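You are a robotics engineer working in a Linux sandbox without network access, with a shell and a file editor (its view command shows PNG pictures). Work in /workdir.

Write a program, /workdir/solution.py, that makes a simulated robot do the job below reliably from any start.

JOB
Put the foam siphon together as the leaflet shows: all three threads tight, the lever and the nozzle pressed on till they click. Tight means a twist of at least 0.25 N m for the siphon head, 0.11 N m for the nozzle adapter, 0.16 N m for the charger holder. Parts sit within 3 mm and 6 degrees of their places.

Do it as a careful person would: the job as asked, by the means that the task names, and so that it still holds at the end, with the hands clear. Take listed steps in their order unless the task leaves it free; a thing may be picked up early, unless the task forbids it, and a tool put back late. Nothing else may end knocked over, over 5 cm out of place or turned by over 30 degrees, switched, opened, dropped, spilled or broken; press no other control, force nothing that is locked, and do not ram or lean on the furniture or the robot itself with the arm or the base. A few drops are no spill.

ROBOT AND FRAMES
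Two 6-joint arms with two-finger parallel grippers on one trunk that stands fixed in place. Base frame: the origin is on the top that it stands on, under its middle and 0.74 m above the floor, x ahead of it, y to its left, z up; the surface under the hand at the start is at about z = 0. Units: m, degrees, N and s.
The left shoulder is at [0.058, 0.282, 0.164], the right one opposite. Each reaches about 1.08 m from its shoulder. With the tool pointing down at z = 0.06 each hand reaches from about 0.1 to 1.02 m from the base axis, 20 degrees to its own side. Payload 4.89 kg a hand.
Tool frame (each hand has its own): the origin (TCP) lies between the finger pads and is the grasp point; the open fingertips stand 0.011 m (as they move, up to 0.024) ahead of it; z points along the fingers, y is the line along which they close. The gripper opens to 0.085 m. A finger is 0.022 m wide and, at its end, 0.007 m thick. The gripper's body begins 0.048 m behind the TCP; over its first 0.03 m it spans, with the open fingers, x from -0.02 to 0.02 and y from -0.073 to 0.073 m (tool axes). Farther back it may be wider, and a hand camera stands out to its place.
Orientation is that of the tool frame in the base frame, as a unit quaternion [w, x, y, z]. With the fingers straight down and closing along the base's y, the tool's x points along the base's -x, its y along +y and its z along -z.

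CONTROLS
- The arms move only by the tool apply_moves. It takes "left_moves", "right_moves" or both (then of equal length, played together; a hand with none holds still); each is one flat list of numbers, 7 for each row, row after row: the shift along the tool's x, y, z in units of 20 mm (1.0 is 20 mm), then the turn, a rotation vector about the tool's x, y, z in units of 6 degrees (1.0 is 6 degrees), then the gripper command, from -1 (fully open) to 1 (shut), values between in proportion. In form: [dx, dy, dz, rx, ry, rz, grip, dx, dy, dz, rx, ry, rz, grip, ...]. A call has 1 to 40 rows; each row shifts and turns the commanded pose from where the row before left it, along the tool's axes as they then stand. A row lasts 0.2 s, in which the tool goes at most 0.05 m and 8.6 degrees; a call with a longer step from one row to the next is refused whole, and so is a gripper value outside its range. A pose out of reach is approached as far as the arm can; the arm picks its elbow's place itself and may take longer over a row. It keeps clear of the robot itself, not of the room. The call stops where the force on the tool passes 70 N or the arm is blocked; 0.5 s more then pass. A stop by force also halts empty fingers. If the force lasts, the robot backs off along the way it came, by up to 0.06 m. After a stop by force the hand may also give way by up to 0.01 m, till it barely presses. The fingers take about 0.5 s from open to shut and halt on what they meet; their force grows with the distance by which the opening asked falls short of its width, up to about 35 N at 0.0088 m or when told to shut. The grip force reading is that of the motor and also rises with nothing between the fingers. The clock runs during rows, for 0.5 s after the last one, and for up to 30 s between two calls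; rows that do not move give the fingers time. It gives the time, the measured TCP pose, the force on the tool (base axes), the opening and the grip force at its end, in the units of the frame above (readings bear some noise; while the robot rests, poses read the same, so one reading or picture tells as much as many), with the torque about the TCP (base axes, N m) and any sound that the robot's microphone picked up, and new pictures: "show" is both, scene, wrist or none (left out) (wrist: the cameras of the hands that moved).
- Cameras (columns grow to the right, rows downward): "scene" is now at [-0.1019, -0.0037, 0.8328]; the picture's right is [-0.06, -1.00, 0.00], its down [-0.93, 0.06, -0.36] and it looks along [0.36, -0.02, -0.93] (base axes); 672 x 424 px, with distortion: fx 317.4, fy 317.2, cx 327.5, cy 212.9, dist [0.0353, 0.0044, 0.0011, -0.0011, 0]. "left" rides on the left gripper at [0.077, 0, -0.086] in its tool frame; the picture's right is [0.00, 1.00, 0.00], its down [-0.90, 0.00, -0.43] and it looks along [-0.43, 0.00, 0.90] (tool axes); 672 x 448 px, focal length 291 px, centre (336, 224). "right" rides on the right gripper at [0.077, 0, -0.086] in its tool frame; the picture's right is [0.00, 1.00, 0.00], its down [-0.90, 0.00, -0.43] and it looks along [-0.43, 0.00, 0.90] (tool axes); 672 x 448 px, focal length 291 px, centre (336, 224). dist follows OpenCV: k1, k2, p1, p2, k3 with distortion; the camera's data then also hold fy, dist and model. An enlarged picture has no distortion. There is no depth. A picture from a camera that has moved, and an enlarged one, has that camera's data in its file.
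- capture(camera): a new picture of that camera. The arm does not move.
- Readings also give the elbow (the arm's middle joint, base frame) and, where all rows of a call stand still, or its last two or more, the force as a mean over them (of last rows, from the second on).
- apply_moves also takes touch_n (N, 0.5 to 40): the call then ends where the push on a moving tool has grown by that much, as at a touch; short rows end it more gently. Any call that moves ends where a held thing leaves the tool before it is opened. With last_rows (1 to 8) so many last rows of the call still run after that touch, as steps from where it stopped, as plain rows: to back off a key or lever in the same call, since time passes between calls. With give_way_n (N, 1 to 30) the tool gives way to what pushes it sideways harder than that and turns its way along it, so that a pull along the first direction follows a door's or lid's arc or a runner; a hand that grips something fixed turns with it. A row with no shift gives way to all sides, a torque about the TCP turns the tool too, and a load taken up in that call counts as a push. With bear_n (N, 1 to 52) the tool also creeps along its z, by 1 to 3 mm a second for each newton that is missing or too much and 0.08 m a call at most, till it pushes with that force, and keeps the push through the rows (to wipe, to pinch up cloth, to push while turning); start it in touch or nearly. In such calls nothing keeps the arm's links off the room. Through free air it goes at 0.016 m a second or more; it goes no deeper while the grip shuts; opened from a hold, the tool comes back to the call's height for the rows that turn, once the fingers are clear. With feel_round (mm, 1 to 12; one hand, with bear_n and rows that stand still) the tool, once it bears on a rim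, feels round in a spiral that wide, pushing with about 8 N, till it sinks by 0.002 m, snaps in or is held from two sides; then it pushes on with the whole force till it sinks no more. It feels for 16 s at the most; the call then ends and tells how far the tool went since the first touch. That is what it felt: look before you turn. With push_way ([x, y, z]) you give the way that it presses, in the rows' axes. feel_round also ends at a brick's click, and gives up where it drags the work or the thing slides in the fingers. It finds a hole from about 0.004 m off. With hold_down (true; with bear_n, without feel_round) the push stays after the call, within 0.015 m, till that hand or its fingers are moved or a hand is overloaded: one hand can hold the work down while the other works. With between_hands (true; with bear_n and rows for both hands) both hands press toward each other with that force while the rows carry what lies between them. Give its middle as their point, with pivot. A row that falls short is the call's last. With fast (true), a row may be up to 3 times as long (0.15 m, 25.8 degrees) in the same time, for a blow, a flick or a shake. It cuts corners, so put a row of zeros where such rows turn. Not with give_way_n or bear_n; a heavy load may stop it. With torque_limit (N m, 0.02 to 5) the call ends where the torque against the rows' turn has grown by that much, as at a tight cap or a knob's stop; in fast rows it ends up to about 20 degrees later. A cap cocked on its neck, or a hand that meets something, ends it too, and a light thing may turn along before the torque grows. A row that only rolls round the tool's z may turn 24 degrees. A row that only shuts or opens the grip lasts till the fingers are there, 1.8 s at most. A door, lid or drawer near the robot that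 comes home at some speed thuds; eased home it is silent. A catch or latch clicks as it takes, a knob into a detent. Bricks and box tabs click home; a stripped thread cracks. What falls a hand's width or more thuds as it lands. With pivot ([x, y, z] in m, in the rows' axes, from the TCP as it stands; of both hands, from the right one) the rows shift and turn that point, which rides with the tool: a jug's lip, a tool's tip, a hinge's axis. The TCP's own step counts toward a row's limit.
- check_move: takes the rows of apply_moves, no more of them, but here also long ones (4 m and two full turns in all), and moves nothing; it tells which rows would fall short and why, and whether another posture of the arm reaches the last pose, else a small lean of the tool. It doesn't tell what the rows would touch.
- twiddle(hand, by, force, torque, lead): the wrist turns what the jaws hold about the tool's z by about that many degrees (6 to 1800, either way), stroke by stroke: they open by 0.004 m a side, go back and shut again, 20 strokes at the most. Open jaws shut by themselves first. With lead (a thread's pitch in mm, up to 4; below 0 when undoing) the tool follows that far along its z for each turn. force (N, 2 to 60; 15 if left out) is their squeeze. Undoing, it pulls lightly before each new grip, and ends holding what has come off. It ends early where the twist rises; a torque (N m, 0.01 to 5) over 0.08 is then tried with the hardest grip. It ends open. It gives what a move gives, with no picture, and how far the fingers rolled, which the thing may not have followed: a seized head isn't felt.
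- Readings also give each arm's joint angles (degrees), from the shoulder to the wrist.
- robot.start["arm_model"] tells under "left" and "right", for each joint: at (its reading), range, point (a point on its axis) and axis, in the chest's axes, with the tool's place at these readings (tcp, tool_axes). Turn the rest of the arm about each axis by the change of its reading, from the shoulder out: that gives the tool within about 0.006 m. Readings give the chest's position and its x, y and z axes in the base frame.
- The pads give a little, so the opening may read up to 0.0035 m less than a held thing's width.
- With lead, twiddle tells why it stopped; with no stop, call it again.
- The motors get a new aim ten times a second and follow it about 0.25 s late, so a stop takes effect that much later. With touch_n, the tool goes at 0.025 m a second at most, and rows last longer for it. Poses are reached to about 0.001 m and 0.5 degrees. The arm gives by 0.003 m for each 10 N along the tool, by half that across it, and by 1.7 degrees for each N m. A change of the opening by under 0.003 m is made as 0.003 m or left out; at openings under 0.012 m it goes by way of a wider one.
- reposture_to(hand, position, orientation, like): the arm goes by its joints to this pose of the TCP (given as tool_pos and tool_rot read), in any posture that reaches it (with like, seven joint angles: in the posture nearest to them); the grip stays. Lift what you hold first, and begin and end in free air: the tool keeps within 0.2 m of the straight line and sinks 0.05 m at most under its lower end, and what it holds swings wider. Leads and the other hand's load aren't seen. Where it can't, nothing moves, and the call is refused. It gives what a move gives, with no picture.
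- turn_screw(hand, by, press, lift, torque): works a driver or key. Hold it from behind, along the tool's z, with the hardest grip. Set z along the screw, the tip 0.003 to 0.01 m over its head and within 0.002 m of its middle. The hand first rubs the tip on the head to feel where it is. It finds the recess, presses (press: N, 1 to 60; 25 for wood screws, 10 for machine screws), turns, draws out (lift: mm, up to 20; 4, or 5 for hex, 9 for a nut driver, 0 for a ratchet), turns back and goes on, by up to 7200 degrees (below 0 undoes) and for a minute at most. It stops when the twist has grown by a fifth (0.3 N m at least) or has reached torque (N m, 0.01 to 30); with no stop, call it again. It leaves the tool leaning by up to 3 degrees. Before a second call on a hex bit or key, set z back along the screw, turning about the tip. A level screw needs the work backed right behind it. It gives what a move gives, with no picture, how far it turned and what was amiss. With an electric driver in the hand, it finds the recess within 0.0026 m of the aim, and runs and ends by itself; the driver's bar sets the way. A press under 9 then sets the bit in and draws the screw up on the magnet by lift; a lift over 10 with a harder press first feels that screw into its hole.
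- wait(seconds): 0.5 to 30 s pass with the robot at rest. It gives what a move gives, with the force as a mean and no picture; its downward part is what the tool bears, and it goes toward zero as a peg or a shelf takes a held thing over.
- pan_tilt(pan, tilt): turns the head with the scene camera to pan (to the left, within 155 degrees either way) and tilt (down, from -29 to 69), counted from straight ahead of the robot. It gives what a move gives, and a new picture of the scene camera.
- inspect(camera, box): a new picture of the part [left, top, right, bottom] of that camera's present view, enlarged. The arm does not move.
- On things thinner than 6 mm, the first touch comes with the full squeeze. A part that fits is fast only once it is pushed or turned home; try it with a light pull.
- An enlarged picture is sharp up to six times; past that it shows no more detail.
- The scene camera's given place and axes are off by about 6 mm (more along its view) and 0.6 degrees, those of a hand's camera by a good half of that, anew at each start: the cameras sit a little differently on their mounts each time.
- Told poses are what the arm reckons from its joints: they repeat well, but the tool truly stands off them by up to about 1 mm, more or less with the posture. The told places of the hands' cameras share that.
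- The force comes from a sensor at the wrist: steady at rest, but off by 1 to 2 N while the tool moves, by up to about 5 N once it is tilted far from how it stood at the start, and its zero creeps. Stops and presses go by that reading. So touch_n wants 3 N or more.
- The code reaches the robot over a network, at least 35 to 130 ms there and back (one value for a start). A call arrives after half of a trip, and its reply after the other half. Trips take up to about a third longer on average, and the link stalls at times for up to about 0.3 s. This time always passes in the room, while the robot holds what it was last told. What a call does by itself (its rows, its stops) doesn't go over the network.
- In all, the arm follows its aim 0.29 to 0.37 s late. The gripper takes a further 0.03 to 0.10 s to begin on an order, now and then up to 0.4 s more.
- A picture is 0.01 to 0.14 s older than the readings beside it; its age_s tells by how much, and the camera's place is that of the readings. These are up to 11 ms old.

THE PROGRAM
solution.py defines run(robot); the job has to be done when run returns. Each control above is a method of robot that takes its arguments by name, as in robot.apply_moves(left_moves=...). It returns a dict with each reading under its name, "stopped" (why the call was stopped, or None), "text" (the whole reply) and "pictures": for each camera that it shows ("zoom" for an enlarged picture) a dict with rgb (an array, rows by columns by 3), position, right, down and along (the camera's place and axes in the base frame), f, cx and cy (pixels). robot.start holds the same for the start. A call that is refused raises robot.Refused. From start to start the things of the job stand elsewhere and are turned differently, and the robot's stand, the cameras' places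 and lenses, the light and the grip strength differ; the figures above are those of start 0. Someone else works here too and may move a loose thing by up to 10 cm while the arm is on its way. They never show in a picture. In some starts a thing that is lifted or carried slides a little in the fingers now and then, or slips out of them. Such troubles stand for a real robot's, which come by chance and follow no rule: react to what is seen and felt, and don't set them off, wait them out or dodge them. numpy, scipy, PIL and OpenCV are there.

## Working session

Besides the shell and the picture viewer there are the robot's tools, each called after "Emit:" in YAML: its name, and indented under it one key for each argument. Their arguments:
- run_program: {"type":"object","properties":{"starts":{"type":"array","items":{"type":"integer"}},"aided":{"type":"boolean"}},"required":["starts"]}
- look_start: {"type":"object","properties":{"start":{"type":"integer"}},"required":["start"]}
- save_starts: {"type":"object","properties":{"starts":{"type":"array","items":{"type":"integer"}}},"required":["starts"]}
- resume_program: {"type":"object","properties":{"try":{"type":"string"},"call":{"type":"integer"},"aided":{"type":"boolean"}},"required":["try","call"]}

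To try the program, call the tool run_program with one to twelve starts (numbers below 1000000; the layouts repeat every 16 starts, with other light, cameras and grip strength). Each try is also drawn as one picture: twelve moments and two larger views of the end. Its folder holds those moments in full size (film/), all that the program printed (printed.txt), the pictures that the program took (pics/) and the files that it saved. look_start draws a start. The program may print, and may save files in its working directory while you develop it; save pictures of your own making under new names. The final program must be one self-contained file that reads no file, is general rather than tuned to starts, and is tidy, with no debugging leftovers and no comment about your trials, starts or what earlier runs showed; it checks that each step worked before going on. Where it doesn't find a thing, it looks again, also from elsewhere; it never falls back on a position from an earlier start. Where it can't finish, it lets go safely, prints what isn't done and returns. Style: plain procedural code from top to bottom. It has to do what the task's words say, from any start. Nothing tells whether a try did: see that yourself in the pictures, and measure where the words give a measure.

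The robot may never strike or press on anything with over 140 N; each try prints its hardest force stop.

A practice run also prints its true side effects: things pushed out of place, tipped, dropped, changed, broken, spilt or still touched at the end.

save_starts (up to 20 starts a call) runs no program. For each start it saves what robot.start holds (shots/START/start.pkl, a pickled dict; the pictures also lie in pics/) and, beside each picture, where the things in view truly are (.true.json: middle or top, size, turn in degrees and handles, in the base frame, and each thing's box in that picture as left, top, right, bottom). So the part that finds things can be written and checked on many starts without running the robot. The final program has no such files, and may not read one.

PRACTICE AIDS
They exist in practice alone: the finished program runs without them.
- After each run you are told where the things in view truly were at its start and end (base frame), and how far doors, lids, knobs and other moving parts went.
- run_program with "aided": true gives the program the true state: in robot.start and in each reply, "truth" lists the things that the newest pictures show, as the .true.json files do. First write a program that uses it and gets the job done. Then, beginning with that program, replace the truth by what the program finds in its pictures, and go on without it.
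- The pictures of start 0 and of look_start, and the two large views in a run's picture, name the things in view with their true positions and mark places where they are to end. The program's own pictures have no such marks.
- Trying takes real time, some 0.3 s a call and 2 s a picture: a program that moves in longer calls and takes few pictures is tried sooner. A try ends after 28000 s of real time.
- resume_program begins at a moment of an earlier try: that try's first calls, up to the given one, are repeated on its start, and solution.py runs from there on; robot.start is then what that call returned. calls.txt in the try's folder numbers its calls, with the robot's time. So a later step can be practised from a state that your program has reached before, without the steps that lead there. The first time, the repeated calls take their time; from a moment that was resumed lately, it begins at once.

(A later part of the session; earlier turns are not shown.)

```bash
cd /workdir; cat dev/p5_look.py dev/p6_find.py
```

```text
# ---------------------------------------------------------------- looking

def look(hand, box=None):
    """A new view from a hand's camera, enlarged to a box of its picture if one is given."""
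    if box is None:
        return make_view(hand, W.robot.capture(camera=hand)["pictures"][hand])
    return make_view(hand, W.robot.inspect(camera=hand, box=[int(edge) for edge in box])["pictures"]["zoom"])


def pad_views(hand):
    """Enlarged views of the open finger pads, as seen in the tool frame."""
    views = [look(hand, box) for box in ((130, 250, 310, 410), (362, 250, 542, 410))]
    for view in views:
        view.tool = np.eye(4)
    return views


def true_camera(hand, views):
    """Find how the camera sits on its mount from where it sees the pads. Tells whether they showed clearly."""
    W.mount[hand] = W.told_mount[hand]
    guesses = [search(PADS, shift(0, 0, z), views, grid(0.001, 0.013, 0.013, 0.001), 0.001)[0] for z in np.arange(-0.015, 0.016, 0.003)]
    fits = [fit(PADS, guess, views, (0.005, 0.005, 0.005, 1, 1, 1), (0.001, 0.0005, 0.00025, 0.00015), None, 0.0005) for guess in guesses]
    pads, agreement = max(fits, key=lambda result: result[1])
    W.mount[hand] = inverse(pads) @ W.told_mount[hand]
    return agreement


# Tints as shares of red and green, how far they may be off, and brightness relative to the table.
TINTS = {"red": (0.70, 0.15, 0.22, 0.08, 1.4), "blue": (0.14, 0.32, 0.07, 0.7, 1.4), "navy": (0.13, 0.28, 0.08, 0.25, 0.7),
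         "green": (0.21, 0.53, 0.12, 0.25, 1.5), "gold": (0.50, 0.39, 0.11, 0.15, 1.8), "black": (0.31, 0.32, 0.09, 0, 0.3),
         "dark": (0.33, 0.33, 0.09, 0, 0.62), "white": (0.34, 0.335, 0.04, 1.3, 9), "shiny": (0.34, 0.33, 0.08, 0, 9)}
TABLE_STEP = 0.003
TABLE = np.dstack(np.meshgrid(np.arange(-0.06, 0.6, TABLE_STEP), np.arange(-0.62, 0.6, TABLE_STEP), 0.0))


def balls_of(names):
    return np.vstack([np.zeros((0, 4))] + [moved(W.pose[name], SHAPES[name].balls) for name in names if name in W.pose])


def paint_box(image, view, pose, box, value):
    corners = project(view, apply(pose, list(itertools.product(*box.T))))
    cv2.fillConvexPoly(image, cv2.convexHull(np.clip(corners, -5000, 5000).astype(np.int32)), value)


def free_map(view, blockers):
    """Where a picture shows neither the robot nor these balls."""
    free = np.ones(view.rgb.shape[:2], np.float32)
    for box in hand_boxes(view.opening)[:-1]:
        paint_box(free, view, view.tool, box + [[-0.001], [0.001]], 0)
    balls = np.vstack([view.robot, blockers])
    depths = apply(inverse(camera_of(view)), balls[:, :3])[:, 2]
    balls, depths = balls[depths > 0.05], depths[depths > 0.05]
    for pixel, radius in zip(project(view, balls[:, :3]).astype(int).tolist(), view.f * balls[:, 3] / depths):
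        cv2.circle(free, pixel, int(1.15 * radius + 1), 0, -1)
    return free


def tint_map(view, tint):
    """Where a picture has a tint that is not just that of a rack."""
    racks = tuple(rack for rack in ("black rack", "white rack") if rack in W.pose)
    if (tint, racks) not in view.edges:
        rgb = cv2.GaussianBlur(view.rgb.astype(np.float32), (0, 0), 0.6) / W.table_colour[view.hand] + np.float32(0.03)
        light = rgb.mean(2)
        red, green, off, darkest, brightest = TINTS[tint]
        found = np.hypot(rgb[..., 0] / 3 / light - red, rgb[..., 1] / 3 / light - green) < off
        found &= (light > darkest) & (light < brightest)
        kernel = np.ones((2 * int(view.f / 200) + 3,) * 2, np.uint8)
        if tint == "shiny":
            glints, streaks = (cv2.morphologyEx(light, way, kernel) for way in (cv2.MORPH_TOPHAT, cv2.MORPH_BLACKHAT))
            found &= (glints > 0.09) | (streaks > 0.12) | (light > 1.9) | (rgb[..., 0] > 1.13 * rgb[..., 2])
        for rack in racks:
            plate = np.zeros(light.shape, np.uint8)
            paint_box(plate, view, W.pose[rack], SHAPES[rack].solids[0].box * 1.02, 1)
            if plate.any():
                ratio = light / np.median(light[plate > 0])
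                found &= (plate == 0) | (ratio > 1.3 if rack == "black rack" else np.abs(ratio - 0.98) > 0.09)
        found = found.astype(np.float32)
        view.edges[tint, racks] = cv2.morphologyEx(found, cv2.MORPH_CLOSE, kernel, iterations=2) if tint == "shiny" else found
    return view.edges[tint, racks]


def likely_places(name, views):
    """Places on the table where the views agree on a patch of a thing's tint and size, the best first."""
    shape = SHAPES[name]
    cells = TABLE + (0, 0, shape.height)
    blockers = balls_of(set(W.pose) - {name})
    tinted, seen = 0, 0.7
    for view in views:
        pixels = project(view, cells)
        free = sample(free_map(view, blockers[blockers[:, 2] > 0.008] + (0, 0, 0, 0.003)), pixels) * in_frame(view, pixels)
        tinted, seen = tinted + free * sample(tint_map(view, shape.tint), pixels), seen + free
    width = max(0.2 * min(shape.size, 0.06 if name in PARTS else 0.2) / TABLE_STEP, 1)
    patch = cv2.GaussianBlur(tinted / seen, (0, 0), width) - cv2.GaussianBlur(tinted / seen, (0, 0), 3 * width)
    peaks = (patch == cv2.dilate(patch, np.ones((2 * int(2 * width) + 1,) * 2))) & (patch > 0.3 * patch.max())
    places = np.c_[cells[peaks], patch[peaks]][np.argsort(-patch[peaks])]
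    taken = np.vstack([blockers, MAST] + [(*shoulder(hand)[:2], 0.02, 0.09) for hand in HANDS])
    taken = taken[(taken[:, 2] > 0.008) & ((taken[:, 2] < 0.05) | (taken[:, 0] > 0.4))]
    return places[(cdist(places[:, :2], taken[:, :2]) - taken[:, 3]).min(1) > (name != "gasket") * 0.11 - 0.1]


def on_table(pose):
    return shift(*pose[:2, 3], 0) @ turn("z", heading(pose[:3, 0]))


def support_height(point):
    """The height of the table, or of the rack's plate, under a point."""
    for rack in {"black rack", "white rack"} & set(W.pose):
        plate = SHAPES[rack].solids[0].box[1]
        if np.all(np.abs(apply(inverse(W.pose[rack]), point)[:2]) < plate[:2]):
            return plate[2]
    return 0.0


def set_down(name, pose):
    """The pose raised or lowered till the thing touches what is under it."""
    under = support_height(middle_of(name, pose))
    if name == "gasket" and "black rack" in W.pose and abs(pose[2, 2]) > 0.98:
        pedestal = W.pose["black rack"] @ SHAPES["black rack"].solids[3].pose
        under = 0.02 if np.linalg.norm(pedestal[:2, 3] - pose[:2, 3]) < 0.016 else under
    return raised(pose, under - apply(pose, SHAPES[name].corners)[:, 2].min())


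def settled(name, pose):
    """A measured pose made exact, if it is all but one in which the thing rests."""
    middle = middle_of(name, pose)
    for rest in SHAPES[name].rests:
        up = pose[:3, :3] @ rest[2, :3]
        if angle(up, UP) < 3.5:
            level = set_down(name, shift(*middle) @ twist(np.r_[0, 0, 0, np.cross(up, UP)]) @ shift(*-middle) @ pose)
            return level if abs(middle_of(name, level)[2] - middle[2]) < 0.003 else pose
    return pose


def resting_poses(name, place, rest):
    """The poses in which a thing may rest on one of its sides at a place."""
    shape = SHAPES[name]
    round_on_end = len(shape.solids) == 1 and shape.solids[0].profile is not None and abs(rest[2, 2]) > 0.99
    yaws = [0] if round_on_end else np.arange(0, 360, 15 if name in PARTS else 6)
    return [set_down(name, shift(*place) @ turn("z", yaw) @ rest @ shift(*-shape.middle)) for yaw in yaws]


def middle_of(name, pose=None):
    return apply(W.pose[name] if pose is None else pose, SHAPES[name].middle)


def clearest(views, point, blockers, count):
    """The views that show a point from nearest by."""
    def shows(view):
        eye, to_tool = camera_of(view)[:3, 3], inverse(view.tool)
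        return (in_frame(view, project(view, point), 15)
                and not behind_balls(np.vstack([blockers, view.robot]), point[None], eye)[0]
                and not behind_boxes(hand_boxes(view.opening)[:-1], apply(to_tool, point[None]), apply(to_tool, eye))[0])
    return sorted(filter(shows, views), key=lambda view: np.linalg.norm(camera_of(view)[:3, 3] - point) / view.f)[:count]


def tint_share(name, pose, views):
    """How much of a thing at this pose would have its tint."""
    points = moved(pose, SHAPES[name].balls)[None, :, :3]
    return np.mean([sample(tint_map(view, SHAPES[name].tint), project(view, points)).mean() for view in views])


def poses_at(name, place, views, rests, reach):
    """The poses near a place in which a thing matches the views best, each with its merit."""
    shape, blockers = SHAPES[name], balls_of(set(PARTS) - {name})
    views = clearest(views, place, blockers, 5 if name in PARTS else 8)
    if len(views) < 1 + (name in PARTS):
        return []
    step = reach / 8
    found = [search(shape, pose, views, grid(step, reach, reach), step, blockers, shape.tint)
             for rest in rests for pose in resting_poses(name, place, rest)]
    fits = []
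    for pose, _ in sorted(found, key=lambda guess: -guess[1])[:6]:
        pose, _ = search(shape, pose, views, grid(0.002, 0.004, 0.004, 0.008 if name in PARTS else 0), 0.002, blockers, shape.tint)
        spread = (0.004, 0.004, 0.004, 8, 8, 8) if name in PARTS else (0.01, 0.01, 0.0002, 0.1, 0.1, 5)
        pose, agreement = fit(shape, pose, views, spread, (0.004, 0.003, 0.002, 0.0015), blockers, shape.size / 25)
        fits.append((pose, agreement * min(1, 1.25 * tint_share(name, pose, views))))
    return sorted(fits, key=lambda result: -result[1])


def find_leaflet(views):
    """The leaflet stands beyond the parts and faces the robot."""
    shape, blockers = SHAPES["leaflet"], np.zeros((0, 4))
    views = [view for view in views if camera_of(view)[0, 3] > 0.24]
    found = [search(shape, shift(0.58, y, 0) @ turn("z", yaw), views, grid(0.006, 0.09, 0.06), 0.006, blockers)
             for y in np.arange(-0.24, 0.37, 0.12) for yaw in range(-120, -59, 3)]
    fits = [fit(shape, pose, views, (0.01, 0.01, 0.0002, 0.1, 0.1, 3), (0.008, 0.005, 0.003), blockers, 0.008)
            for pose, _ in sorted(found, key=lambda guess: -guess[1])[:4]]
    return max(fits, key=lambda result: result[1])[0]


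# ---------------------------------------------------------------- finding things

# Where the left hand looks over the table from (x, y, yaw, pitch); the right hand mirrors it.
LOOKOUTS = ((0.33, 0.10, 0, 0), (0.36, -0.10, -90, 0), (0.30, -0.30, -90, 0), (0.20, -0.12, -180, 0),
            (0.22, -0.20, -135, -20), (0.36, 0.06, -180, 0))


def lookouts(hand):
    """Bring a hand to each of its lookouts in turn, with the other arm out of the way."""
    park(OTHER[hand])
    for x, y, yaw, pitch in LOOKOUTS:
        pose = shift(x, SIDE[hand] * y, travel_height()) @ turn("z", SIDE[hand] * yaw) @ turn("y", -pitch) @ DOWN
        if reached(hand, pose):
            yield pose


def candidates(name, views, rests):
    """Poses that a thing may have by these views, the likeliest first."""
    reach = 0.024 if name in ("gasket", "bottle") else 0.016 if name in PARTS else 0.04
    found = []
    for place in likely_places(name, views)[:4]:
        best = poses_at(name, place[:3], views, rests, reach)[:1]
        found += [(merit + 0.5 * place[3], pose) for pose, merit in best]
        if best and best[0][1] > 0.6:
            break
    return [pose for _, pose in sorted(found, key=lambda result: -result[0])]


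def survey():
    """Set both cameras true and find all that stands on the table."""
    for hand in HANDS:
        straight(hand, raised(W.tool[hand], max(0.01, 0.36 - W.tool[hand][2, 3])))
    park("left" if W.tool["left"][1, 3] + W.tool["right"][1, 3] > 0 else "right")
    views = []
    for hand in HANDS:
        own, pads = [], []
        for _ in lookouts(hand):
            own.append(look(hand))
            pads += pad_views(hand) if len(own) in (2, 4) else []
        true_camera(hand, pads)
        W.table_colour[hand] = np.median([view.rgb[:270:4, ::4] for view in own], (0, 1, 2)).astype(np.float32)
        views += own
    W.pose["leaflet"] = on_table(find_leaflet(views))
    for name in ("blue rack", "black rack", "white rack", "bottle", "gasket", "nozzle", "charger", "holder", "head",
                 "sieve", "lever", "valve", "adapter"):
        for pose in candidates(name, views, SHAPES[name].rests[:3 if name == "lever" else 1])[:1]:
            W.pose[name] = settled(name, pose) if name in SEATS else on_table(pose)
            if name == "blue rack":
                W.pose["soda gun"] = shift(*pose[:3, 3]) @ turn("z", -90)


def zoom(hand, balls, margin):
    """An enlarged view of these balls and a margin round them."""
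    lens = W.lens[hand]
    local = apply(inverse(W.tool[hand] @ W.mount[hand]), balls[:, :3])
    pixels = (lens["cx"], lens["cy"]) + lens["f"] * local[:, :2] / local[:, 2:]
    widths = lens["f"] * (balls[:, 3:] + margin) / local[:, 2:]
    frame = np.array(lens["rgb"].shape[1::-1])
    low, high = np.clip((pixels - widths).min(0), 0, frame), np.clip((pixels + widths).max(0), 0, frame)
    half = frame * np.clip(((high - low) / frame).max(), 1 / 6, 1) / 2
    middle = np.clip((low + high) / 2, half, frame - half)
    return look(hand, (*(middle - half), *(middle + half)))


def by_effort(hand, poses):
    """The poses that an arm reaches, the nearest to its posture first."""
    postures = [(joints_for(hand, pose), pose) for pose in poses]
    efforts = [(np.abs(q - W.q[hand]) @ (1, 1, 1, 1, 1, 0.4), pose) for q, pose in postures if q is not None]
    return [pose for _, pose in sorted(efforts, key=lambda item: item[0])]


def view_from(hand, target, distance, tilts, earlier=(), apart=45):
    """Bring a camera to where it sees the target's balls freely, and from another side than in the earlier views."""
    point = target[:, :3].mean(0)
    aim = apply(W.mount[hand], distance * unit(np.array([0, -0.16, 1])))
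    balls, load = obstacles(hand), load_of(hand)
    blockers = balls[(cdist(balls[:, :3], target[:, :3]) - target[:, 3]).min(1) > 0.001]
    poses = by_effort(hand, [shift(*point) @ turn("z", yaw) @ turn("x", roll) @ turn("y", -tilt) @ DOWN @ shift(*-aim)
                             for yaw in range(0, 360, 20) for roll in (0, 25, -25) for tilt in tilts])

    def is_fit(pose, most_hidden, least_apart):
        eye = (pose @ W.mount[hand])[:3, 3]
        return (all(angle(eye - point, camera_of(view)[:3, 3] - point) >= least_apart for view in earlier)
                and behind_balls(blockers, target[:, :3], eye).mean() < most_hidden
                and room(hand, pose, W.opening[hand], balls, load) > 0.015)

    for demands in ((0.02, apart), (0.25, 0.6 * apart), (0.5, 0.4 * apart)):
        if any(reached(hand, pose) for pose in itertools.islice((pose for pose in poses if is_fit(pose, *demands)), 0, 16, 4)):
            return
    raise Trouble(f"the {hand} hand finds no place to look from")


def close_views(hand, target, margin, tilts=(0, 15, 30), count=2):
    """Enlarged views of the target's balls from different sides."""
    views = []
    for _ in range(count):
        view_from(hand, target, 0.17, tilts, views)
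        views.append(zoom(hand, target, margin))
    return views


FINE = (0.002, 0.0012, 0.0007, 0.0004, 0.0003)
NOTHING = np.zeros((0, 4))


def seen_closely(hand, name):
    """Measure a part from two sides, where it is thought to be. Tells whether it is there."""
    shape, blockers = SHAPES[name], balls_of(set(W.pose) - {name})
    views = close_views(hand, balls_of([name]), 0.02)
    guesses = [pose for pose, _ in poses_at(name, middle_of(name), views, shape.rests, 0.01)]
    guesses.append(search(shape, W.pose[name], views, grid(0.002, 0.008, 0.008, 0.008), 0.002, blockers)[0])
    fits = [fit(shape, pose, views, (0.003, 0.003, 0.003, 8, 8, 8), (0.003, *FINE[:3]), blockers) for pose in guesses]
    pose, agreement = max(fits, key=lambda result: result[1])
    if agreement > 0.45:
        W.pose[name] = settled(name, pose)
    note("close", name, np.round(sorted(a for _, a in fits)[::-1], 2), views=views)  #D
    return agreement > 0.45


def hunt(name):
    """Look over the whole table for a lost thing, from ever more places. Gives the poses that it may have."""
    views, tried = [], []
    last_seen = W.pose[name][1, 3] if name in W.pose else 0
    for hand in sorted(HANDS, key=lambda hand: SIDE[hand] * last_seen):
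        views += [look(hand) for _ in lookouts(hand)]
        for pose in candidates(name, views, SHAPES[name].rests)[:2 if hand == views[0].hand else 4]:
            if all(np.linalg.norm(middle_of(name, pose) - place) > 0.005 for place in tried):
                tried.append(middle_of(name, pose))
                yield hand, pose
```

```bash
cd /workdir; cat dev/p7_grasp.py
```

```text
# ---------------------------------------------------------------- picking up and handing over

def pinch(frame, width, past, flat=True):
    """A place for the fingers: they close on a width (mm) along the frame's y and reach this far past its origin."""
    return SimpleNamespace(frame=frame, width=width / 1000, past=past / 1000, spins=range(0, 360, 180 if flat else 10))


def round_pinch(height, width, past):
    return pinch(shift(0, 0, height / 1000), width, past, False)


def end_pinch(length, past):
    return pinch(shift(0, 0, length / 2000) @ ON_SIDE, length, past)


# A part is put in by its first pinch, from above. From any other, it is handed over to the one before.
PINCHES = {
    "bottle": [],
    "sieve": [round_pinch(33, 30, 5), round_pinch(6, 32, 8)],
    "gasket": [round_pinch(2.5, 44.2, 12.5)],
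    "head": [round_pinch(28, 58, 12), round_pinch(0, 58, 5)],
    "valve": [round_pinch(20, 12.2, 4.5), round_pinch(1, 7, 4)],
    "adapter": [round_pinch(20, 20.8, 6), round_pinch(3, 20.8, 7)],
    "lever": [pinch(shift(0, -0.005, 0.01) @ turn("z", 90), 16, 6),
              pinch(SHAPES["lever"].solids[1].pose @ shift(0, -0.034, 0) @ turn("y", 90) @ turn("z", 90), 4.2, 6.5),
              pinch(shift(0, 0, 0.008) @ turn("z", 90), 16, 5)],
    "charger": [round_pinch(50, 17.8, 10), round_pinch(24, 17.8, 7)],
    "holder": [round_pinch(50, 30, 10), round_pinch(20, 30, 10)],
    "nozzle": [round_pinch(26, 16, 8), round_pinch(4, 16, 6)]}
# A part that is too near something tall is first moved away, by any of those pinches or by these.
MOVING_PINCHES = {"bottle": [round_pinch(138, 45, 7.5), round_pinch(85, 58, 10)], "valve": [end_pinch(24, 4)],
                  "adapter": [end_pinch(36, 7)], "lever": [end_pinch(16, 6)], "charger": [end_pinch(65, 6)],
                  "holder": [end_pinch(60, 10)], "nozzle": [end_pinch(42, 6)]}
MOVE_ONLY = -1
FINGER_ROOM = 0.011
BACK = shift(0, 0, -0.06)


def grasps(place, level):
    """The poses of the tool, in a part's frame, for a pinch."""
    leans = range(-180, 180, 15) if level else (0, 15, -15, 30, -30)
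    rolls = (0, 10, -10) if level == MOVE_ONLY and len(place.spins) == 2 else (0,)
    return [place.frame @ turn("z", spin) @ turn("y", lean) @ turn("x", roll) @ DOWN
            @ shift(0, 0, place.past - fingertip(place.width)) for lean in leans for spin in place.spins for roll in rolls]


def hand_edges(opening):
    """Points along the edges of a hand's boxes, as balls."""
    shares = np.array([np.roll((share, a, b), k) for share in np.linspace(0, 1, 8)
                       for a, b, k in itertools.product((0, 1), (0, 1), range(3))])
    boxes = hand_boxes(opening)
    points = (boxes[:, :1] + shares * (boxes[:, 1:] - boxes[:, :1])).reshape(-1, 3)
    return np.c_[points, np.zeros(len(points))]


def next_grasps(name, level, grasp):
    """How the other hand can take over a part that is held by a grasp at this level, the roomiest ways first."""
    giving, taking = PINCHES[name][level], PINCHES[name][level - 1]
    held = np.vstack([moved(grasp, hand_edges(giving.width + FINGER_ROOM)), SHAPES[name].balls - (0, 0, 0, 0.001)])
    boxes, found = hand_boxes(taking.width + FINGER_ROOM), []
    for other in grasps(taking, level - 1):
        if 55 < angle(grasp[:3, 2], other[:3, 2]) < 140:
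            gap = min(gap_to_boxes(boxes, other @ shift(0, 0, -back), held).min() for back in (0, 0.015))
            lean = min(angle(other[:3, 2], side * taking.frame[:3, 2]) for side in (1, -1))
            found += [(min(gap, 0.005) - 0.0001 * lean, other)] if gap > 0.002 else []
    return [other for _, other in sorted(found, key=lambda item: -item[0])]


def above_support(tool, width, gap=0.0015):
    """The pose drawn back along the fingers, if need be, till their tips clear the table or the rack."""
    reach = (width + FINGER_ROOM) / 2 + 0.005
    tips = apply(tool, list(itertools.product((-0.011, 0.011), (-reach, reach), [fingertip(width)])))
    lacking = max(support_height(tip) + gap - tip[2] for tip in tips)
    return tool @ shift(0, 0, max(lacking, 0) / tool[2, 2])


def ways_to_pick(name, takers):
    """Hand, level, pinch and grasp for each way to pick a part up as it lies and get it to one of the takers, the best first."""
    pose = W.pose[name]
    own = moved(pose, SHAPES[name].balls) - (0, 0, 0, 0.003)
    balls = {hand: np.vstack([obstacles(hand, [name], PARKED), own]) for hand in HANDS}
    for level, places in [(level, [place]) for level, place in enumerate(PINCHES[name])] \
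            + [(MOVE_ONLY, PINCHES[name] + MOVING_PINCHES.get(name, []))]:
        hands = HANDS if level == MOVE_ONLY else [OTHER[hand] if level % 2 else hand for hand in takers]
        ways = []
        for place, grasp in ((place, grasp) for place in places for grasp in grasps(place, level)):
            tool = pose @ grasp
            lean = angle(tool[:3, 2], -UP)
            if lean > 48 or abs(tool[2, 1]) > (0.4 if level == 0 else 0.2):
                continue
            tool = above_support(tool, place.width)
            drawn_back = miss(tool, pose @ grasp)[0]
            for hand in hands if drawn_back < place.past + 0.0002 * lean - 0.0005 else ():
                gap = min(room(hand, tool @ way, place.width + FINGER_ROOM, balls[hand]) for way in (np.eye(4), BACK))
                if gap > 0.001:
                    q = joints_for(hand, tool)
                    cost = lean + 3000 * drawn_back - 8000 * min(gap, 0.004) + 0.03 * abs(q[5]) + 0.1 * abs(q[2] - 95)
                    ways.append((cost + 0.02 * np.abs(q - W.q[hand])[0], hand, place, inverse(pose) @ tool))
        for _, hand, place, grasp in sorted(ways, key=lambda way: way[0]):
            if level < 1 or next_grasps(name, level, grasp):
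                yield hand, level, place, grasp


def joined(poses):
    """One shape made of several parts at these poses."""
    return shape(*[SimpleNamespace(**{**vars(solid), "pose": pose @ solid.pose})
                   for name, pose in poses.items() for solid in SHAPES[name].solids])


def check_load(hand):
    """See that the load is still in the fingers, and follow it if it has slid down or swung between them."""
    name = W.held[hand]
    pads = shift(0, 0, fingertip(W.opening[hand]) - 0.005) @ turn("y", -37)  # with z along the camera's line of sight
    load = joined({name: inverse(pads) @ W.grip[hand]})
    view = zoom(hand, moved(W.tool[hand] @ pads, load.balls), 0.012)
    frame = view.tool @ pads
    pose, agreement = fit(load, frame, [view], (0.0002, 0.0003, 0.0001, 0.3, 0.3, 0.3), FINE[1:], NOTHING, 0.0008)
    slides = np.arange(-0.006, 0.016, 0.001)[:, None] * (frame[2, 1] * frame[:3, 1] - UP)
    guesses = sorted((search(load, frame @ turn("y", swing), [view], slides, 0.001, NOTHING) for swing in range(-40, 41, 8)),
                     key=lambda guess: -guess[1])
    loose = 4 if name == "gasket" else 0.5
    fits = [fit(load, guess, [view], (0.002, 0.0004, 0.0002, loose, 4, loose), FINE, NOTHING, 0.0008)
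            for guess in [frame] + [guess for guess, _ in guesses[:3]]]
    slid = max(fits, key=lambda result: result[1])
    note("load", name, round(agreement, 2), round(slid[1], 2), mm(pads @ inverse(frame) @ slid[0] @ inverse(pads)), views=[view])  #D
    if slid[1] > agreement + 0.12:
        pose, agreement = slid
    if agreement < 0.3 or W.opening[hand] < 0.002:
        W.held[hand], W.pose[name] = None, set_down(name, W.pose[name])
        raise Trouble(f"the {name} has left the fingers")
    W.grip[hand] = inverse(view.tool) @ pose @ inverse(pads) @ W.grip[hand]
    W.pose[name] = W.tool[hand] @ W.grip[hand]


def squeeze_lightly(hand, width):
    """Close the fingers just so far that they hold a soft ring, which would twist out of a firm grip."""
    asked = width - 0.0011
    for _ in range(6):
        force = set_fingers(hand, asked)[hand + "_gripper_force"]
        note("light", asked, force, W.opening[hand])  #D
        if 0.8 < force < 2.8 or W.opening[hand] < width - 0.004:
            return
        asked += np.clip((force - 1.7) / 5000, -0.0003, 0.001)
        set_fingers(hand, width + 0.004)


def close_on(hand, name, place):
    """Shut the fingers on a part, which centres it between them."""
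    if name == "gasket":
        squeeze_lightly(hand, place.width)
    else:
        set_fingers(hand, 0)
    if not -0.004 < W.opening[hand] - place.width < 0.003:
        raise Trouble(f"the fingers closed to {W.opening[hand]:.3f} m on the {name}")
    grip = inverse(W.tool[hand]) @ W.pose[name]
    W.held[hand], W.grip[hand] = name, shift(0, -(grip @ place.frame)[1, 3], 0) @ grip


def let_go(hand, width=FINGER_ROOM):
    """Open the fingers a little and draw the hand back."""
    W.held[hand] = None
    set_fingers(hand, min(W.opening[hand] + width, FULL_OPENING))
    straight(hand, W.tool[hand] @ BACK)


def reach_in(hand, goal, distance=0.03):
    """Go along the fingers to a pose, the last of the way ready to stop at a touch."""
    straight(hand, goal @ shift(0, 0, -distance))
    straight(hand, goal, touch_n=5)
    if miss(W.tool[hand], goal)[0] > 0.002:
        straight(hand, W.tool[hand] @ BACK)
        raise Trouble(f"the {hand} hand met something on its way in")


def pick(hand, name, place, grasp):
    set_fingers(hand, place.width + FINGER_ROOM)
    travel(hand, W.pose[name] @ grasp @ BACK)
    frame = shift(*middle_of(name))
    pose, agreement = fit(joined({name: inverse(frame) @ W.pose[name]}), frame, [zoom(hand, balls_of([name]), 0.01)],
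                          (0.0015, 0.0015, 0.0001, 0.1, 0.1, 2), FINE, balls_of(set(W.pose) - {name}))
    note("hover", name, round(agreement, 2), mm(inverse(frame) @ pose), views=[D.last])  #D
    if agreement < 0.33:
        raise Trouble(f"the {name} is no longer where it was")
    W.pose[name] = pose @ inverse(frame) @ W.pose[name]
    reach_in(hand, W.pose[name] @ grasp)
    close_on(hand, name, place)
    straight(hand, W.tool[hand] @ BACK, 0.04)
    check_load(hand)


def ways_to_meet(giver, grasp, opening):
    """Poses for the giver's tool at which the other hand can take its load by this grasp, the lowest first."""
    taker, name = OTHER[giver], W.held[giver]
    giving = inverse(W.grip[giver])
    frame = shift(*SHAPES[name].middle)
    frame[:3, 1], frame[:3, 2] = unit(giving[:3, 2] - grasp[:3, 2]), -unit(giving[:3, 2] + grasp[:3, 2])
    frame[:3, 0] = np.cross(frame[:3, 1], frame[:3, 2])
    for height in np.linspace(0.1, 0.4, 500):
        x, y, yaw, lean, tip = W.dice.uniform(-1, 1, 5) * (0.11, 0.22, 50, 35, 15) + (0.33, 0, 90 + 90 * SIDE[giver], 0, 0)
        pose = shift(x, y, height) @ turn("z", yaw) @ turn("y", lean) @ turn("x", tip) @ inverse(frame)
        tools = {giver: pose @ giving, taker: pose @ grasp}
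        q = {hand: [joints_for(hand, tools[hand] @ way) for way in (np.eye(4), BACK)] for hand in HANDS}
        if all(a is not None and b is not None and np.abs(a - b).max() < 20 for a, b in q.values()):
            if all(clearance(hand, q[hand][1], opening, obstacles(hand, [name], q[OTHER[hand]][0])) > 0.003
                   and clearance(hand, q[hand][0], opening, obstacles(hand, [name], PARKED)) > 0.02 for hand in HANDS):
                yield tools[giver]


def meet(giver, level):
    """Bring the giver's load in front of the other hand. Gives the grasp by which that can take it."""
    taker, name = OTHER[giver], W.held[giver]
    for grasp in next_grasps(name, level, inverse(W.grip[giver]))[:24:2]:
        for tool in itertools.islice(ways_to_meet(giver, grasp, W.asked[taker]), 2):
            if reached(giver, tool) and reached(taker, W.pose[name] @ grasp @ BACK):
                return grasp
    raise Trouble(f"no way to hand the {name} over")


def hand_over(giver, level):
    """Pass a load to the other hand, once both cameras have seen how it sits."""
    taker, name = OTHER[giver], W.held[giver]
    place = PINCHES[name][level - 1]
    set_fingers(taker, place.width + FINGER_ROOM)
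    for _ in range(3):
        grasp = meet(giver, level)
        expected = W.pose[name]
        check_load(giver)
        views = [zoom(hand, balls_of([name]), 0.01) for hand in (taker, giver)]
        pose, agreement = fit(SHAPES[name], W.pose[name], views, (0.003, 0.003, 0.003, 4, 4, 4), (0.003, 0.002, 0.0012), NOTHING)
        note("meet", name, round(agreement, 2), mm(inverse(expected) @ pose), views=views)  #D
        if agreement < 0.55:
            break
        pose, _ = fit(SHAPES[name], pose, views[:1], (0.0004, 0.0004, 0.0004, 0.1, 0.1, 0.1), FINE[1:], NOTHING)
        W.pose[name], W.grip[giver] = pose, inverse(W.tool[giver]) @ pose
        if np.linalg.norm(middle_of(name) - middle_of(name, expected)) < 0.0025:
            reach_in(taker, pose @ grasp, 0.035)
            close_on(taker, name, place)
            let_go(giver)
            return check_load(taker)
    raise Trouble(f"the {name} doesn't sit still in the fingers")


def lay_down(hand):
    """Put the load on the table, where there is the most room."""
    name, grasp = W.held[hand], inverse(W.grip[hand])
    rest = ON_FOOT if name == "bottle" else min(SHAPES[name].rests, key=lambda rest: (rest @ grasp)[2, 2])
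    things = np.vstack([MAST, balls_of(set(W.pose) - {name})] + [(*shoulder(arm), 0.18) for arm in HANDS])
    spots = grid(0.02, 0.14, 0.32) + (0.3, 0, 0)
    free = (cdist(spots[:, :2], things[:, :2]) - things[:, 3] - 0.08 * (things[:, 2] > 0.06)).min(1)
    for spot in spots[np.argsort(-np.minimum(free, 0.06) + 0.1 * np.abs(spots - (0.3, 0, 0)).sum(1))[:20]]:
        poses = [set_down(name, shift(*spot) @ turn("z", yaw) @ rest @ shift(*-SHAPES[name].middle)) for yaw in range(0, 360, 30)]
        for tool in by_effort(hand, [above_support(pose @ grasp, W.opening[hand], 0.0005) for pose in poses]):
            if room(hand, tool, W.opening[hand] + FINGER_ROOM, obstacles(hand)) > 0.003 and reached(hand, tool @ BACK):
                straight(hand, tool @ shift(0, 0, -0.02))
                straight(hand, raised(tool, -0.001), 0.002, touch_n=4)
                note("laid", name, spot)  #D
                let_go(hand)
                return
    raise Trouble(f"no room to lay the {name} down")


def locate(name, takers):
    """Find out just how a part lies, hunting for it if it isn't where it was."""
    if name in W.pose:
        hand = next(ways_to_pick(name, takers), ("left" if W.pose[name][1, 3] > 0 else "right",))[0]
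        park(OTHER[hand])
        set_fingers(hand, FULL_OPENING)
        if seen_closely(hand, name):
            return
    for hand, W.pose[name] in hunt(name):
        if seen_closely(hand, name):
            return
    W.pose.pop(name, None)
    raise Trouble(f"the {name} is nowhere to be seen")


def pick_up(name, takers):
    """Find a part and pick it up in the best way there is. Gives the hand and the level of its pinch."""
    locate(name, takers)
    for hand, level, place, grasp in ways_to_pick(name, takers):
        note("way", hand, level, round(angle((W.pose[name] @ grasp)[:3, 2], -UP)), round(place.width * 1000))  #D
        park(OTHER[hand])
        pick(hand, name, place, grasp)
        return hand, level
    raise Trouble(f"no way to take hold of the {name}")


def fetch(name, takers):
    """Get a part by its first pinch into the hand of one of the takers."""
    hand, level = pick_up(name, takers)
    if level == MOVE_ONLY:
        lay_down(hand)
        hand, level = pick_up(name, takers)
    if level == MOVE_ONLY:
        raise Trouble(f"the {name} can't be got into a fit grip")
    for level in range(level, 0, -1):
        hand_over(hand, level)
        hand = OTHER[hand]
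```

```bash
cd /workdir; cat dev/p8_build.py; cat dev/dbg.py dev/build.sh dev/lg.sh dev/t1.py
```

```text
# ---------------------------------------------------------------- building

def seat(base, x, y, mouth, rest, home, pitch=0.0, torque=0.0):
    """Where a part goes on its base (mm): its foot passes the mouth, comes to rest, and is screwed or pressed home."""
    return SimpleNamespace(base=base, axis=shift(x / 1000, y / 1000, 0), mouth=mouth / 1000, rest=rest / 1000,
                           home=home / 1000, pitch=pitch / 1000, torque=torque)


SEATS = {"sieve": seat("bottle", 0, 0, 146, 122, 122),
         "gasket": seat("sieve", 0, 0, 36, 26.5, 26.5),
         "head": seat("bottle", 0, 0, 158, 140, 133, 2, 0.25),
         "valve": seat("head", -15.3, 0, 48, 34, 34),
         "adapter": seat("head", -15.3, 0, 58, 41.5, 37, 1.5, 0.11),
         "lever": seat("head", -3, -20.5, 42, 35.2, 34),
         "charger": seat("head", 15, 0, 56, 34, 34),
         "holder": seat("head", 15, 0, 100, 52, 46, 1.5, 0.16),
         "nozzle": seat("adapter", 0, 0, 36, 31, 26)}
STROKE_ROOM = 0.007


def on_axis(name, height, spin=0):
    """The pose of a part at some height on the axis of its seat."""
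    place = SEATS[name]
    return W.pose[place.base] @ place.axis @ shift(0, 0, height) @ turn("z", spin)


def height_of(name):
    return (inverse(on_axis(name, 0)) @ W.pose[name])[2, 3]


def move_siphon(change):
    for name in W.built:
        W.pose[name] = change @ W.pose[name]


def siphon_top():
    balls = balls_of(W.built)
    return balls[balls[:, 2] > 0.135]


def siphon_seen(view, spins=(0, 6, -6), leave_out=()):
    """Measure where the siphon stands and how its head is turned. Tells whether it is there."""
    top = on_axis("sieve", 0) @ turn("z", heading(W.pose["head"][:3, 0]) if "head" in W.built else 0)
    siphon = joined({name: inverse(top) @ W.pose[name] for name in W.built if name not in leave_out})
    blockers = balls_of(set(W.pose) - set(W.built) | set(leave_out))
    guess, _ = max((search(siphon, top @ turn("z", spin), [view], grid(0.001, 0.008, 0.008), 0.001, blockers)
                    for spin in (spins if "head" in W.built else [0])), key=lambda result: result[1])
    pose, agreement = fit(siphon, guess, [view], (0.003, 0.003, 0.00002, 0.01, 0.01, 3 if "head" in W.built else 0.01), FINE, blockers)
    note("siphon", round(agreement, 2), mm(inverse(top) @ pose)[[0, 1, 5]], views=[view])  #D
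    if agreement > 0.33:
        move_siphon(pose @ inverse(top))
    return agreement > 0.33


def find_siphon():
    for hand, pose in hunt("bottle"):
        if pose[2, 2] > 0.95:
            move_siphon(shift(*(pose[:2, 3] - W.pose["bottle"][:2, 3]), 0))
            view_from(hand, siphon_top(), 0.18, (0, 15))
            if siphon_seen(zoom(hand, siphon_top(), 0.012), range(0, 360, 6)):
                return
    raise Trouble("the bottle is nowhere to be seen standing")


def ways_to_hold(hand):
    """Poses in which a hand can hold the bottle from the side with its camera underneath, each with its room."""
    balls = obstacles(hand, (), PARKED)
    poses = [shift(*W.pose["bottle"][:2, 3], height) @ turn("z", yaw) @ turn("y", -tilt) @ DOWN @ shift(0, 0, -0.01)
             for tilt, height in ((72, 0.08), (62, 0.06), (70, 0.095)) for yaw in range(0, 360, 10)]
    gaps = [min(room(hand, pose @ way, FULL_OPENING, balls) for way in (np.eye(4), BACK)) for pose in poses]
    return [(poses[i], gaps[i]) for i in np.argsort(gaps)[::-1] if gaps[i] > 0.005]


def straight_grasp(name):
    return grasps(PINCHES[name][0], 0)[0]


def free_stroke(hand, name, balls):
    """The first and last spin of the longest clockwise stroke that has room, up to half a turn."""
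    opening, grasp, best, run = PINCHES[name][0].width + STROKE_ROOM, straight_grasp(name), [0], []
    for spin in range(360, -361, -10):
        q = joints_for(hand, on_axis(name, SEATS[name].home, spin) @ grasp)
        if q is None or abs(q[5]) > 160 or clearance(hand, q, opening, balls) < 0.001:
            run = []
        else:
            run = (run + [spin])[-19:]
        best = run if len(run) > len(best) else best
    return best[0], best[-1]


def hover_height(name):
    """A height on its axis at which a part passes over all of the siphon."""
    over = balls_of(W.built)[:, 2].max() + 0.03 - on_axis(name, 0)[2, 3]
    return max(SEATS[name].mouth + 0.05, over)


def work_plans(hand, name, steady):
    """The ways to work on a part's seat with one hand, while the other holds the bottle if that is called for."""
    other, place = OTHER[hand], SEATS[name]
    grasp = inverse(W.grip[hand]) if W.held[hand] else straight_grasp(name)
    opening = PINCHES[name][0].width + STROKE_ROOM
    holds = ways_to_hold(other)[:30] if steady or place.rest > place.home else []
    for hold, ease in holds + [(None, -0.02)] * (not place.torque):
        balls = obstacles(hand, W.built, PARKED if hold is None else joints_for(other, hold))
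        balls = np.vstack([balls, balls_of(set(W.built) - {name}) - (0, 0, 0, 0.002)])
        stroke = free_stroke(hand, name, balls) if place.torque else (180, 0)
        for spin in [0] if name == "lever" else range(0, 360, 10 if name == "nozzle" else 20):
            down = on_axis(name, place.home + 0.012 * (name == "gasket"), spin) @ grasp
            hover = on_axis(name, hover_height(name), spin) @ grasp @ shift(-0.04, 0, 0)
            q, q_hover = joints_for(hand, down), joints_for(hand, hover)
            if q is not None and q_hover is not None and np.abs(q - q_hover).max() < 40 and stroke[0] - stroke[1] > 25:
                gaps = clearance(hand, q, opening, balls), clearance(hand, q_hover, opening, balls, load_of(hand))
                if gaps[0] > 0.001 and gaps[1] > 0.005:
                    merit = stroke[0] - stroke[1] + 20000 * min(gaps[0], 0.004) + 2000 * min(gaps[1], 0.02)
                    merit += 4000 * min(ease, 0.02) - 0.2 * abs(q[5])
                    yield SimpleNamespace(merit=merit, hand=hand, spin=spin, hover=hover, hold=hold, stroke=stroke)


def hold_bottle(hand, pose):
    reach_in(hand, pose, 0.05)
    W.holder = hand
    set_fingers(hand, 0)
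    if abs(W.opening[hand] - 0.057) > 0.004:
        raise Trouble(f"the fingers closed to {W.opening[hand]:.3f} m on the bottle")


def release_bottle():
    if W.holder:
        let_go(W.holder, FULL_OPENING)
        W.holder = None


def look_at_siphon(hand, hover):
    """Measure the siphon from over it. Tells whether it still stands about where it did."""
    stand = W.pose["bottle"][:3, 3].copy()
    if not reached(hand, hover):
        park(OTHER[hand])
        travel(hand, hover)
    if not siphon_seen(zoom(hand, siphon_top(), 0.012)):
        find_siphon()
    return np.linalg.norm(W.pose["bottle"][:3, 3] - stand) < 0.006


def take_places(name, plan):
    """Bring one hand over a part's seat and, if the plan has it so, the other one to the bottle."""
    hand, other, stand = plan.hand, OTHER[plan.hand], W.pose["bottle"][:3, 3].copy()
    note("plan", name, hand, plan.spin, plan.stroke, plan.hold is not None)  #D
    if plan.hold is None:
        park(other)
    if not look_at_siphon(hand, plan.hover):
        raise Trouble("the siphon has been moved")
    if plan.hold is not None:
        hold = shift(*(W.pose["bottle"][:3, 3] - stand)) @ plan.hold
        set_fingers(other, FULL_OPENING)
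        if not reached(other, hold @ BACK):
            park(hand)
            travel(other, hold @ BACK)
        hold_bottle(other, hold)
        travel(hand, plan.hover)
        if not siphon_seen(zoom(hand, siphon_top(), 0.012)):
            raise Trouble("the siphon can't be made out")


def get_ready(name, steady):
    """Find and take up places for work on a part's seat, with the hand that has the part if one does. Gives the plan."""
    hands = [hand for hand in HANDS if W.held[hand]] or HANDS
    for tries in range(4):
        plans = sorted((plan for hand in hands for plan in work_plans(hand, name, steady)), key=lambda plan: -plan.merit)
        if not plans:
            break
        plan = plans[W.dice.integers(1 + tries * len(plans) // 4)]
        if attempt(take_places, name, plan):
            return plan
        release_bottle()
    raise Trouble(f"no room to work on the {name}")


def put_in(name, plan):
    """Lower the held part into its seat and let it go."""
    hand, place = plan.hand, SEATS[name]
    check_load(hand)

    def tool_at(height):
        return on_axis(name, height, plan.spin) @ inverse(W.grip[hand])

    lowest = place.rest - 0.003
    if name == "gasket":
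        reach = W.opening[hand] / 2
        tips = [(x, y, fingertip(2 * reach)) for x in (-0.008, 0.008) for y in (-reach, reach)]
        lowest = place.rest + 0.001 - min(0, apply(inverse(W.grip[hand]), tips)[:, 2].min())
    straight(hand, tool_at(hover_height(name)))
    straight(hand, tool_at(place.mouth + 0.025))
    straight(hand, tool_at(max(place.mouth + 0.003, lowest)), touch_n=4)
    W.heard = ""
    straight(hand, tool_at(lowest), 0.002, touch_n=4)
    note("in", name, mm(inverse(on_axis(name, 0, plan.spin)) @ W.pose[name]))  #D
    if height_of(name) > max(place.rest, lowest) + 0.003 and W.holder:
        play(hand, [], 4, bear_n=10, feel_round=3, push_way=(W.tool[hand][:3, :3].T @ -UP).tolist())
        note("felt", name, mm(inverse(on_axis(name, 0, plan.spin)) @ W.pose[name]), extra())  #D
    if height_of(name) > max(place.rest, lowest) + 0.003:
        straight(hand, tool_at(hover_height(name)))
        raise Trouble(f"the {name} caught on a rim")
    let_go(hand, STROKE_ROOM)
    W.built.append(name)
    W.pose[name] = on_axis(name, place.rest, plan.spin)


def check_seat(hand, name, highest):
    """See that a part sits straight in its seat, no higher than this."""
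    place, shape = SEATS[name], SHAPES[name]
    view = zoom(hand, siphon_top(), 0.012)
    spins = range(0, 360, 6) if name == "head" else (0, 6, -6)
    if name == "head":
        W.pose[name] = on_axis(name, min(highest, place.rest))
    if not siphon_seen(view, spins, () if name == "head" else [name]):
        raise Trouble("the siphon can't be made out")
    blockers = NOTHING if name == "gasket" else balls_of(set(W.pose) - {name, place.base, "sieve", "gasket", "valve", "charger"} | {"bottle"})
    spin = heading((inverse(on_axis(name, 0)) @ W.pose[name])[:3, 0])
    guess, _ = search(shape, on_axis(name, place.rest, spin), [view], grid(0.0005, 0, 0, 0.012), 0.001, blockers)
    pose, agreement = fit(shape, guess, [view], (0.0004, 0.0004, 0.002, 1, 1, 1), FINE[1:], blockers)
    W.pose[name] = pose
    height = height_of(name)
    note("seat", name, round(agreement, 2), mm(inverse(on_axis(name, 0, spin)) @ pose), views=[view])  #D
    if agreement < 0.25 or height > place.rest + 0.003:
        W.built.remove(name)
        raise Trouble(f"the {name} doesn't sit in its seat")
    W.pose[name] = on_axis(name, place.rest if highest > place.home else place.home, spin)
    if height > highest + 0.002:
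        W.pose[name] = on_axis(name, height, spin)
        raise Trouble(f"the {name} isn't home")


def roll(hand, degrees, rate, drop=0.0, rest=0, **options):
    """Set the fingers as asked and roll the tool, clockwise as seen from above. Gives how far it got."""
    before, count = W.q[hand][5], int(np.ceil(abs(degrees) / rate))
    step = np.array([0, 0, drop, 0, 0, np.radians(degrees)]) / count
    send(hand, [0 * step] * (options.pop("regrip", True)) + [step] * count + [0 * step] * rest, **options)
    return abs(W.q[hand][5] - before)


def screw(name, plan):
    """Screw a part down stroke by stroke, quickly while it runs freely, and tighten it by small steps."""
    hand, place, pinch = plan.hand, SEATS[name], PINCHES[name][0]
    length = plan.stroke[0] - plan.stroke[1]
    left = 360 * (height_of(name) - place.home) / place.pitch
    start = on_axis(name, height_of(name), plan.stroke[0]) @ straight_grasp(name)
    set_fingers(hand, pinch.width + STROKE_ROOM)
    travel(hand, start @ BACK)
    reach_in(hand, start)
    q_start, jams, strongest = W.q[hand][5], 0, 0.0

    def go_back():
        W.asked[hand] = pinch.width + STROKE_ROOM
        if abs(W.q[hand][5] - q_start) > 2:
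            roll(hand, -abs(W.q[hand][5] - q_start), 24, rest=1)
        W.asked[hand] = 0

    while True:
        go_back()
        degrees, rate = (min(length, left - 60), 24) if left > 90 else (length, 8)
        left -= roll(hand, degrees, rate, place.pitch * degrees / 360 * (left > -100), torque_limit=0.1 + 0.06 * (rate > 8))
        note("stroke", round(left), W.reply[hand + "_moment"], W.reply[hand + "_contact_force"], W.opening[hand], extra()[:60], quiet=not W.reply["stopped"])  #D
        if abs(W.opening[hand] - pinch.width) > 0.004 or left < -720:
            let_go(hand, STROKE_ROOM)
            raise Trouble(f"the {name} doesn't take the thread")
        jams += bool(W.reply["stopped"])
        if W.reply["stopped"] and (left < 200 or jams > 4):
            break
    curve = []  #D
    for _ in range(1 + 100 // length + 1):
        go_back()
        idle = W.reply[hand + "_moment"][2]
        set_fingers(hand, 0)
        while strongest < 2.2 * place.torque and abs(W.q[hand][5] - q_start) < min(length - 4, 70):
            roll(hand, 4, 4, rest=2, regrip=False)
            strongest = max(strongest, W.reply[hand + "_moment"][2] - idle)
            curve.append(round(W.reply[hand + "_moment"][2] - idle, 2))  #D
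        if strongest > 1.6 * place.torque:
            break
    note("tight", name, round(left), curve)  #D
    let_go(hand, STROKE_ROOM)
    if strongest < 1.25 * place.torque:
        raise Trouble(f"the {name} isn't tight")


def press(name, plan):
    """Press a part home with the shut fingers, as hard as it takes to click."""
    hand, grasp = plan.hand, straight_grasp(name)
    top = SHAPES[name].solids[0].box[1, 2]
    above = on_axis(name, height_of(name) + top + 0.004, plan.spin) @ shift(0, grasp[1, 3] * 0.6, 0) @ shift(*-grasp[:3, 3]) @ grasp
    above = above @ shift(0, 0, -fingertip(0))
    set_fingers(hand, 0)
    travel(hand, above @ shift(0, 0, -0.04))
    reach_in(hand, above, 0.02)
    for force, step in ((18, 0.001), (30, 0.001), (40, 0.001), (40, 0.0025)):
        straight(hand, above @ shift(0, 0, 0.024), step, touch_n=force)
        note("press", force, mm(inverse(above) @ W.tool[hand])[2], W.heard)  #D
        if "snap" in W.heard:
            break
    straight(hand, above @ shift(0, 0, -0.04))
    if "snap" not in W.heard:
        raise Trouble(f"the {name} didn't click")


def stand_bottle():
    """See that the bottle stands well in front of the robot, clear of its mast and shoulders."""
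    if "bottle" not in W.pose or W.pose["bottle"][0, 3] < 0.17 or W.pose["bottle"][2, 2] < 0.99:
        lay_down(pick_up("bottle", HANDS)[0])
        locate("bottle", HANDS)
    if W.pose["bottle"][2, 2] < 0.99:
        raise Trouble("the bottle has fallen over")
    W.pose["bottle"] = shift(*W.pose["bottle"][:2, 3], 0)
    W.built.append("bottle")


def add_part(name, steady):
    """Do one step of the leaflet, or what is left of it. The other hand steadies the bottle if asked to."""
    if name == "bottle":
        return stand_bottle()
    place = SEATS[name]
    if name not in W.built:
        fetch(name, [hand for hand in HANDS if any(work_plans(hand, name, steady))])
    plan = get_ready(name, steady)
    if name not in W.built:
        put_in(name, plan)
    check_seat(plan.hand, name, place.rest)
    if place.torque:
        screw(name, plan)
    elif place.rest > place.home and "snap" not in W.heard:
        press(name, plan)
    if place.rest > place.home:
        check_seat(plan.hand, name, place.home)
    release_bottle()


def clear_hands():
    """Let go of all that is held, safely, and take both arms out of the way."""
    release_bottle()
    for hand in HANDS:
        if W.held[hand]:
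            attempt(park, OTHER[hand])
            attempt(lay_down, hand)
    for hand in HANDS:
        attempt(park, hand)


def run(robot):
    begin(robot)
    survey()
    for name in PARTS:
        for tries in range(5):
            note("start", name, tries, save=not tries)  #D
            if attempt(add_part, name, tries > 1):
                break
            clear_hands()
        else:
            print("Not done:", ", ".join(PARTS[PARTS.index(name):]))
            return
    clear_hands()


# ---- development harness
import pickle, time, os, traceback
cv2.setNumThreads(1)
np.set_printoptions(precision=4, suppress=True, linewidth=200)
NAMES={'bottle':'siphon bottle','sieve':'infusion sieve','gasket':'head gasket','head':'siphon head','valve':'piston valve','adapter':'nozzle adapter','charger':'gas charger','holder':'charger holder','nozzle':'foam nozzle','lever':'siphon lever','black rack':'sieve rack','white rack':'charger rack','blue rack':'valve rack','leaflet':'siphon leaflet'}
D=SimpleNamespace(n=0,truth={},views=[],t0=time.time(),last=None,log=None,part='',hist=[])
class Proxy:
    def __init__(s,r): s.r=r; s.start=r.start; s.Refused=r.Refused
    def __getattr__(s,k):
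        f=getattr(s.r,k)
        def g(**a):
            D.n+=1; r=f(**a)
            for t in r.get('truth',[]) or []:
                old=D.truth.get(t['name']); D.truth[t['name']]=dict(t,call=D.n)
                n=[x for x in NAMES if NAMES[x]==t['name']]
                if old and n and n[0]!=D.part and np.linalg.norm(np.subtract(old['centre'],t['centre']))>.006: log('MOVED',n[0],old['centre'],old['call'],t['centre'],t['tilt'])
            if 'heard' in r: log('HEARD',r['heard'])
            if r.get('stopped') and 'as was asked' not in r['stopped'] and 'amount asked' not in r['stopped']: log('STOP',r['stopped'][:150])
            return r
        return g
def log(*a):
    if D.log is None: D.log=open('log.txt','a',buffering=1)
    print(f"[{D.n} {getattr(W,'reply',{}).get('clock',0):.0f}s]",*a,file=D.log)
def mm(p): return (untwist(p)*[1e3,1e3,1e3,57.3,57.3,57.3]).round(1)
def tr(n):
    t=D.truth.get(NAMES[n])
    return f"{n}:-" if t is None else f"T@{t['call']}{(np.array(t['centre'])*1000).round().astype(int)} yaw{t['yaw']:.0f} tilt{t['tilt']}"
def me(n): return f"{(middle_of(n)*1000).round(1)} yaw{heading(W.pose[n][:3,0]):.0f} tilt{angle(W.pose[n][:3,2],UP):.0f}"
def extra(r=None):
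    r=r or W.reply
    return ' | '.join(l for l in r['text'].split('\n') if not l.startswith(('left_','right_','chest','head pan','clock','left joints','right joints')))[:300]
def note(*a,views=None,quiet=False,save=False):
    if quiet: return
    if a[0] in('start','close'): D.part=a[1]
    n=a[1] if len(a)>1 and isinstance(a[1],str) and a[1] in NAMES else ('head' if 'head' in W.built else 'bottle') if a[0]=='siphon' else None
    log(*a,*([me(n),tr(n)] if n in W.pose and views else []))
    if views: D.views.append((D.n,a[:2],dict(W.pose),list(W.built),dict(W.mount),[SimpleNamespace(**{**vars(v),'edges':{},'rgb':cv2.imencode('.jpg',v.rgb,[1,95])[1]}) for v in views]))
    if save: keep(a[1])
def keep(tag):
    take_in(W.robot.wait(seconds=0.5))
    pickle.dump((D.n,D.truth,{k:v for k,v in vars(W).items() if k not in('robot','reply')}),open(f'state_{tag}.pkl','wb')); log('saved',tag,'real',round(time.time()-D.t0))
def restore(robot,path):
    W.heard,W.holder='',None
    D.n,D.truth,w=pickle.load(open(path,'rb')); vars(W).update(w); W.robot=Proxy(robot); take_in(robot.start)
_zoom,_attempt,_run=zoom,attempt,run
def zoom(*a):
    D.last=_zoom(*a); return D.last
def attempt(step,*a):
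    try: step(*a)
    except Trouble as e:
        log('TROUBLE',step.__name__,e); return False
    return True
def truth_here(h,*names):
    zoom(h,moved(W.tool[h],np.array([[0,0,.02,.04]])),.01); log(*[tr(n) for n in names])
def run(robot):
    try: run1(robot) if 'run1' in globals() else _run(Proxy(robot))
    except BaseException: log(traceback.format_exc()); raise
    finally:
        pickle.dump(D.views,open('views.pkl','wb')); print('calls',D.n,'real',round(time.time()-D.t0))
#!/bin/bash
cd /workdir; cat dev/p[0-9]*.py "$@" > solution.py; python3 -m py_compile solution.py
#!/bin/bash
# lg.sh run_start from to : compact log
awk -F'[[ ]' -v a=${2:-0} -v b=${3:-99999} '$2>=a && $2<=b' /workdir/runs/$1/log.txt | grep -v "saved" | sed 's/ yaw[-0-9]* tilt[0-9]* T@[0-9]*/ T/; s/^\[\([0-9]*\) [0-9]*s\]/\1/; s/  */ /g; s/\[ /[/g; s/ \]/]/g; s/-0\. /0 /g; s/\. / /g; s/-0\.\]/0]/g; s/\.\]/]/g; s/; the commanded pose.*//' | cut -c1-${W:-160}
def run1(robot):
    restore(robot,'/workdir/runs/041_start1/state_head.pkl')
    print(robot.start['text'])
    W.asked['left']=.069
    r=send('left',[np.array([0,0,.015,0,0,0])]*2+[np.zeros(6)]*2,touch_n=5); print(r['text'])
    look('left'); W.robot.capture(camera='scene')
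```

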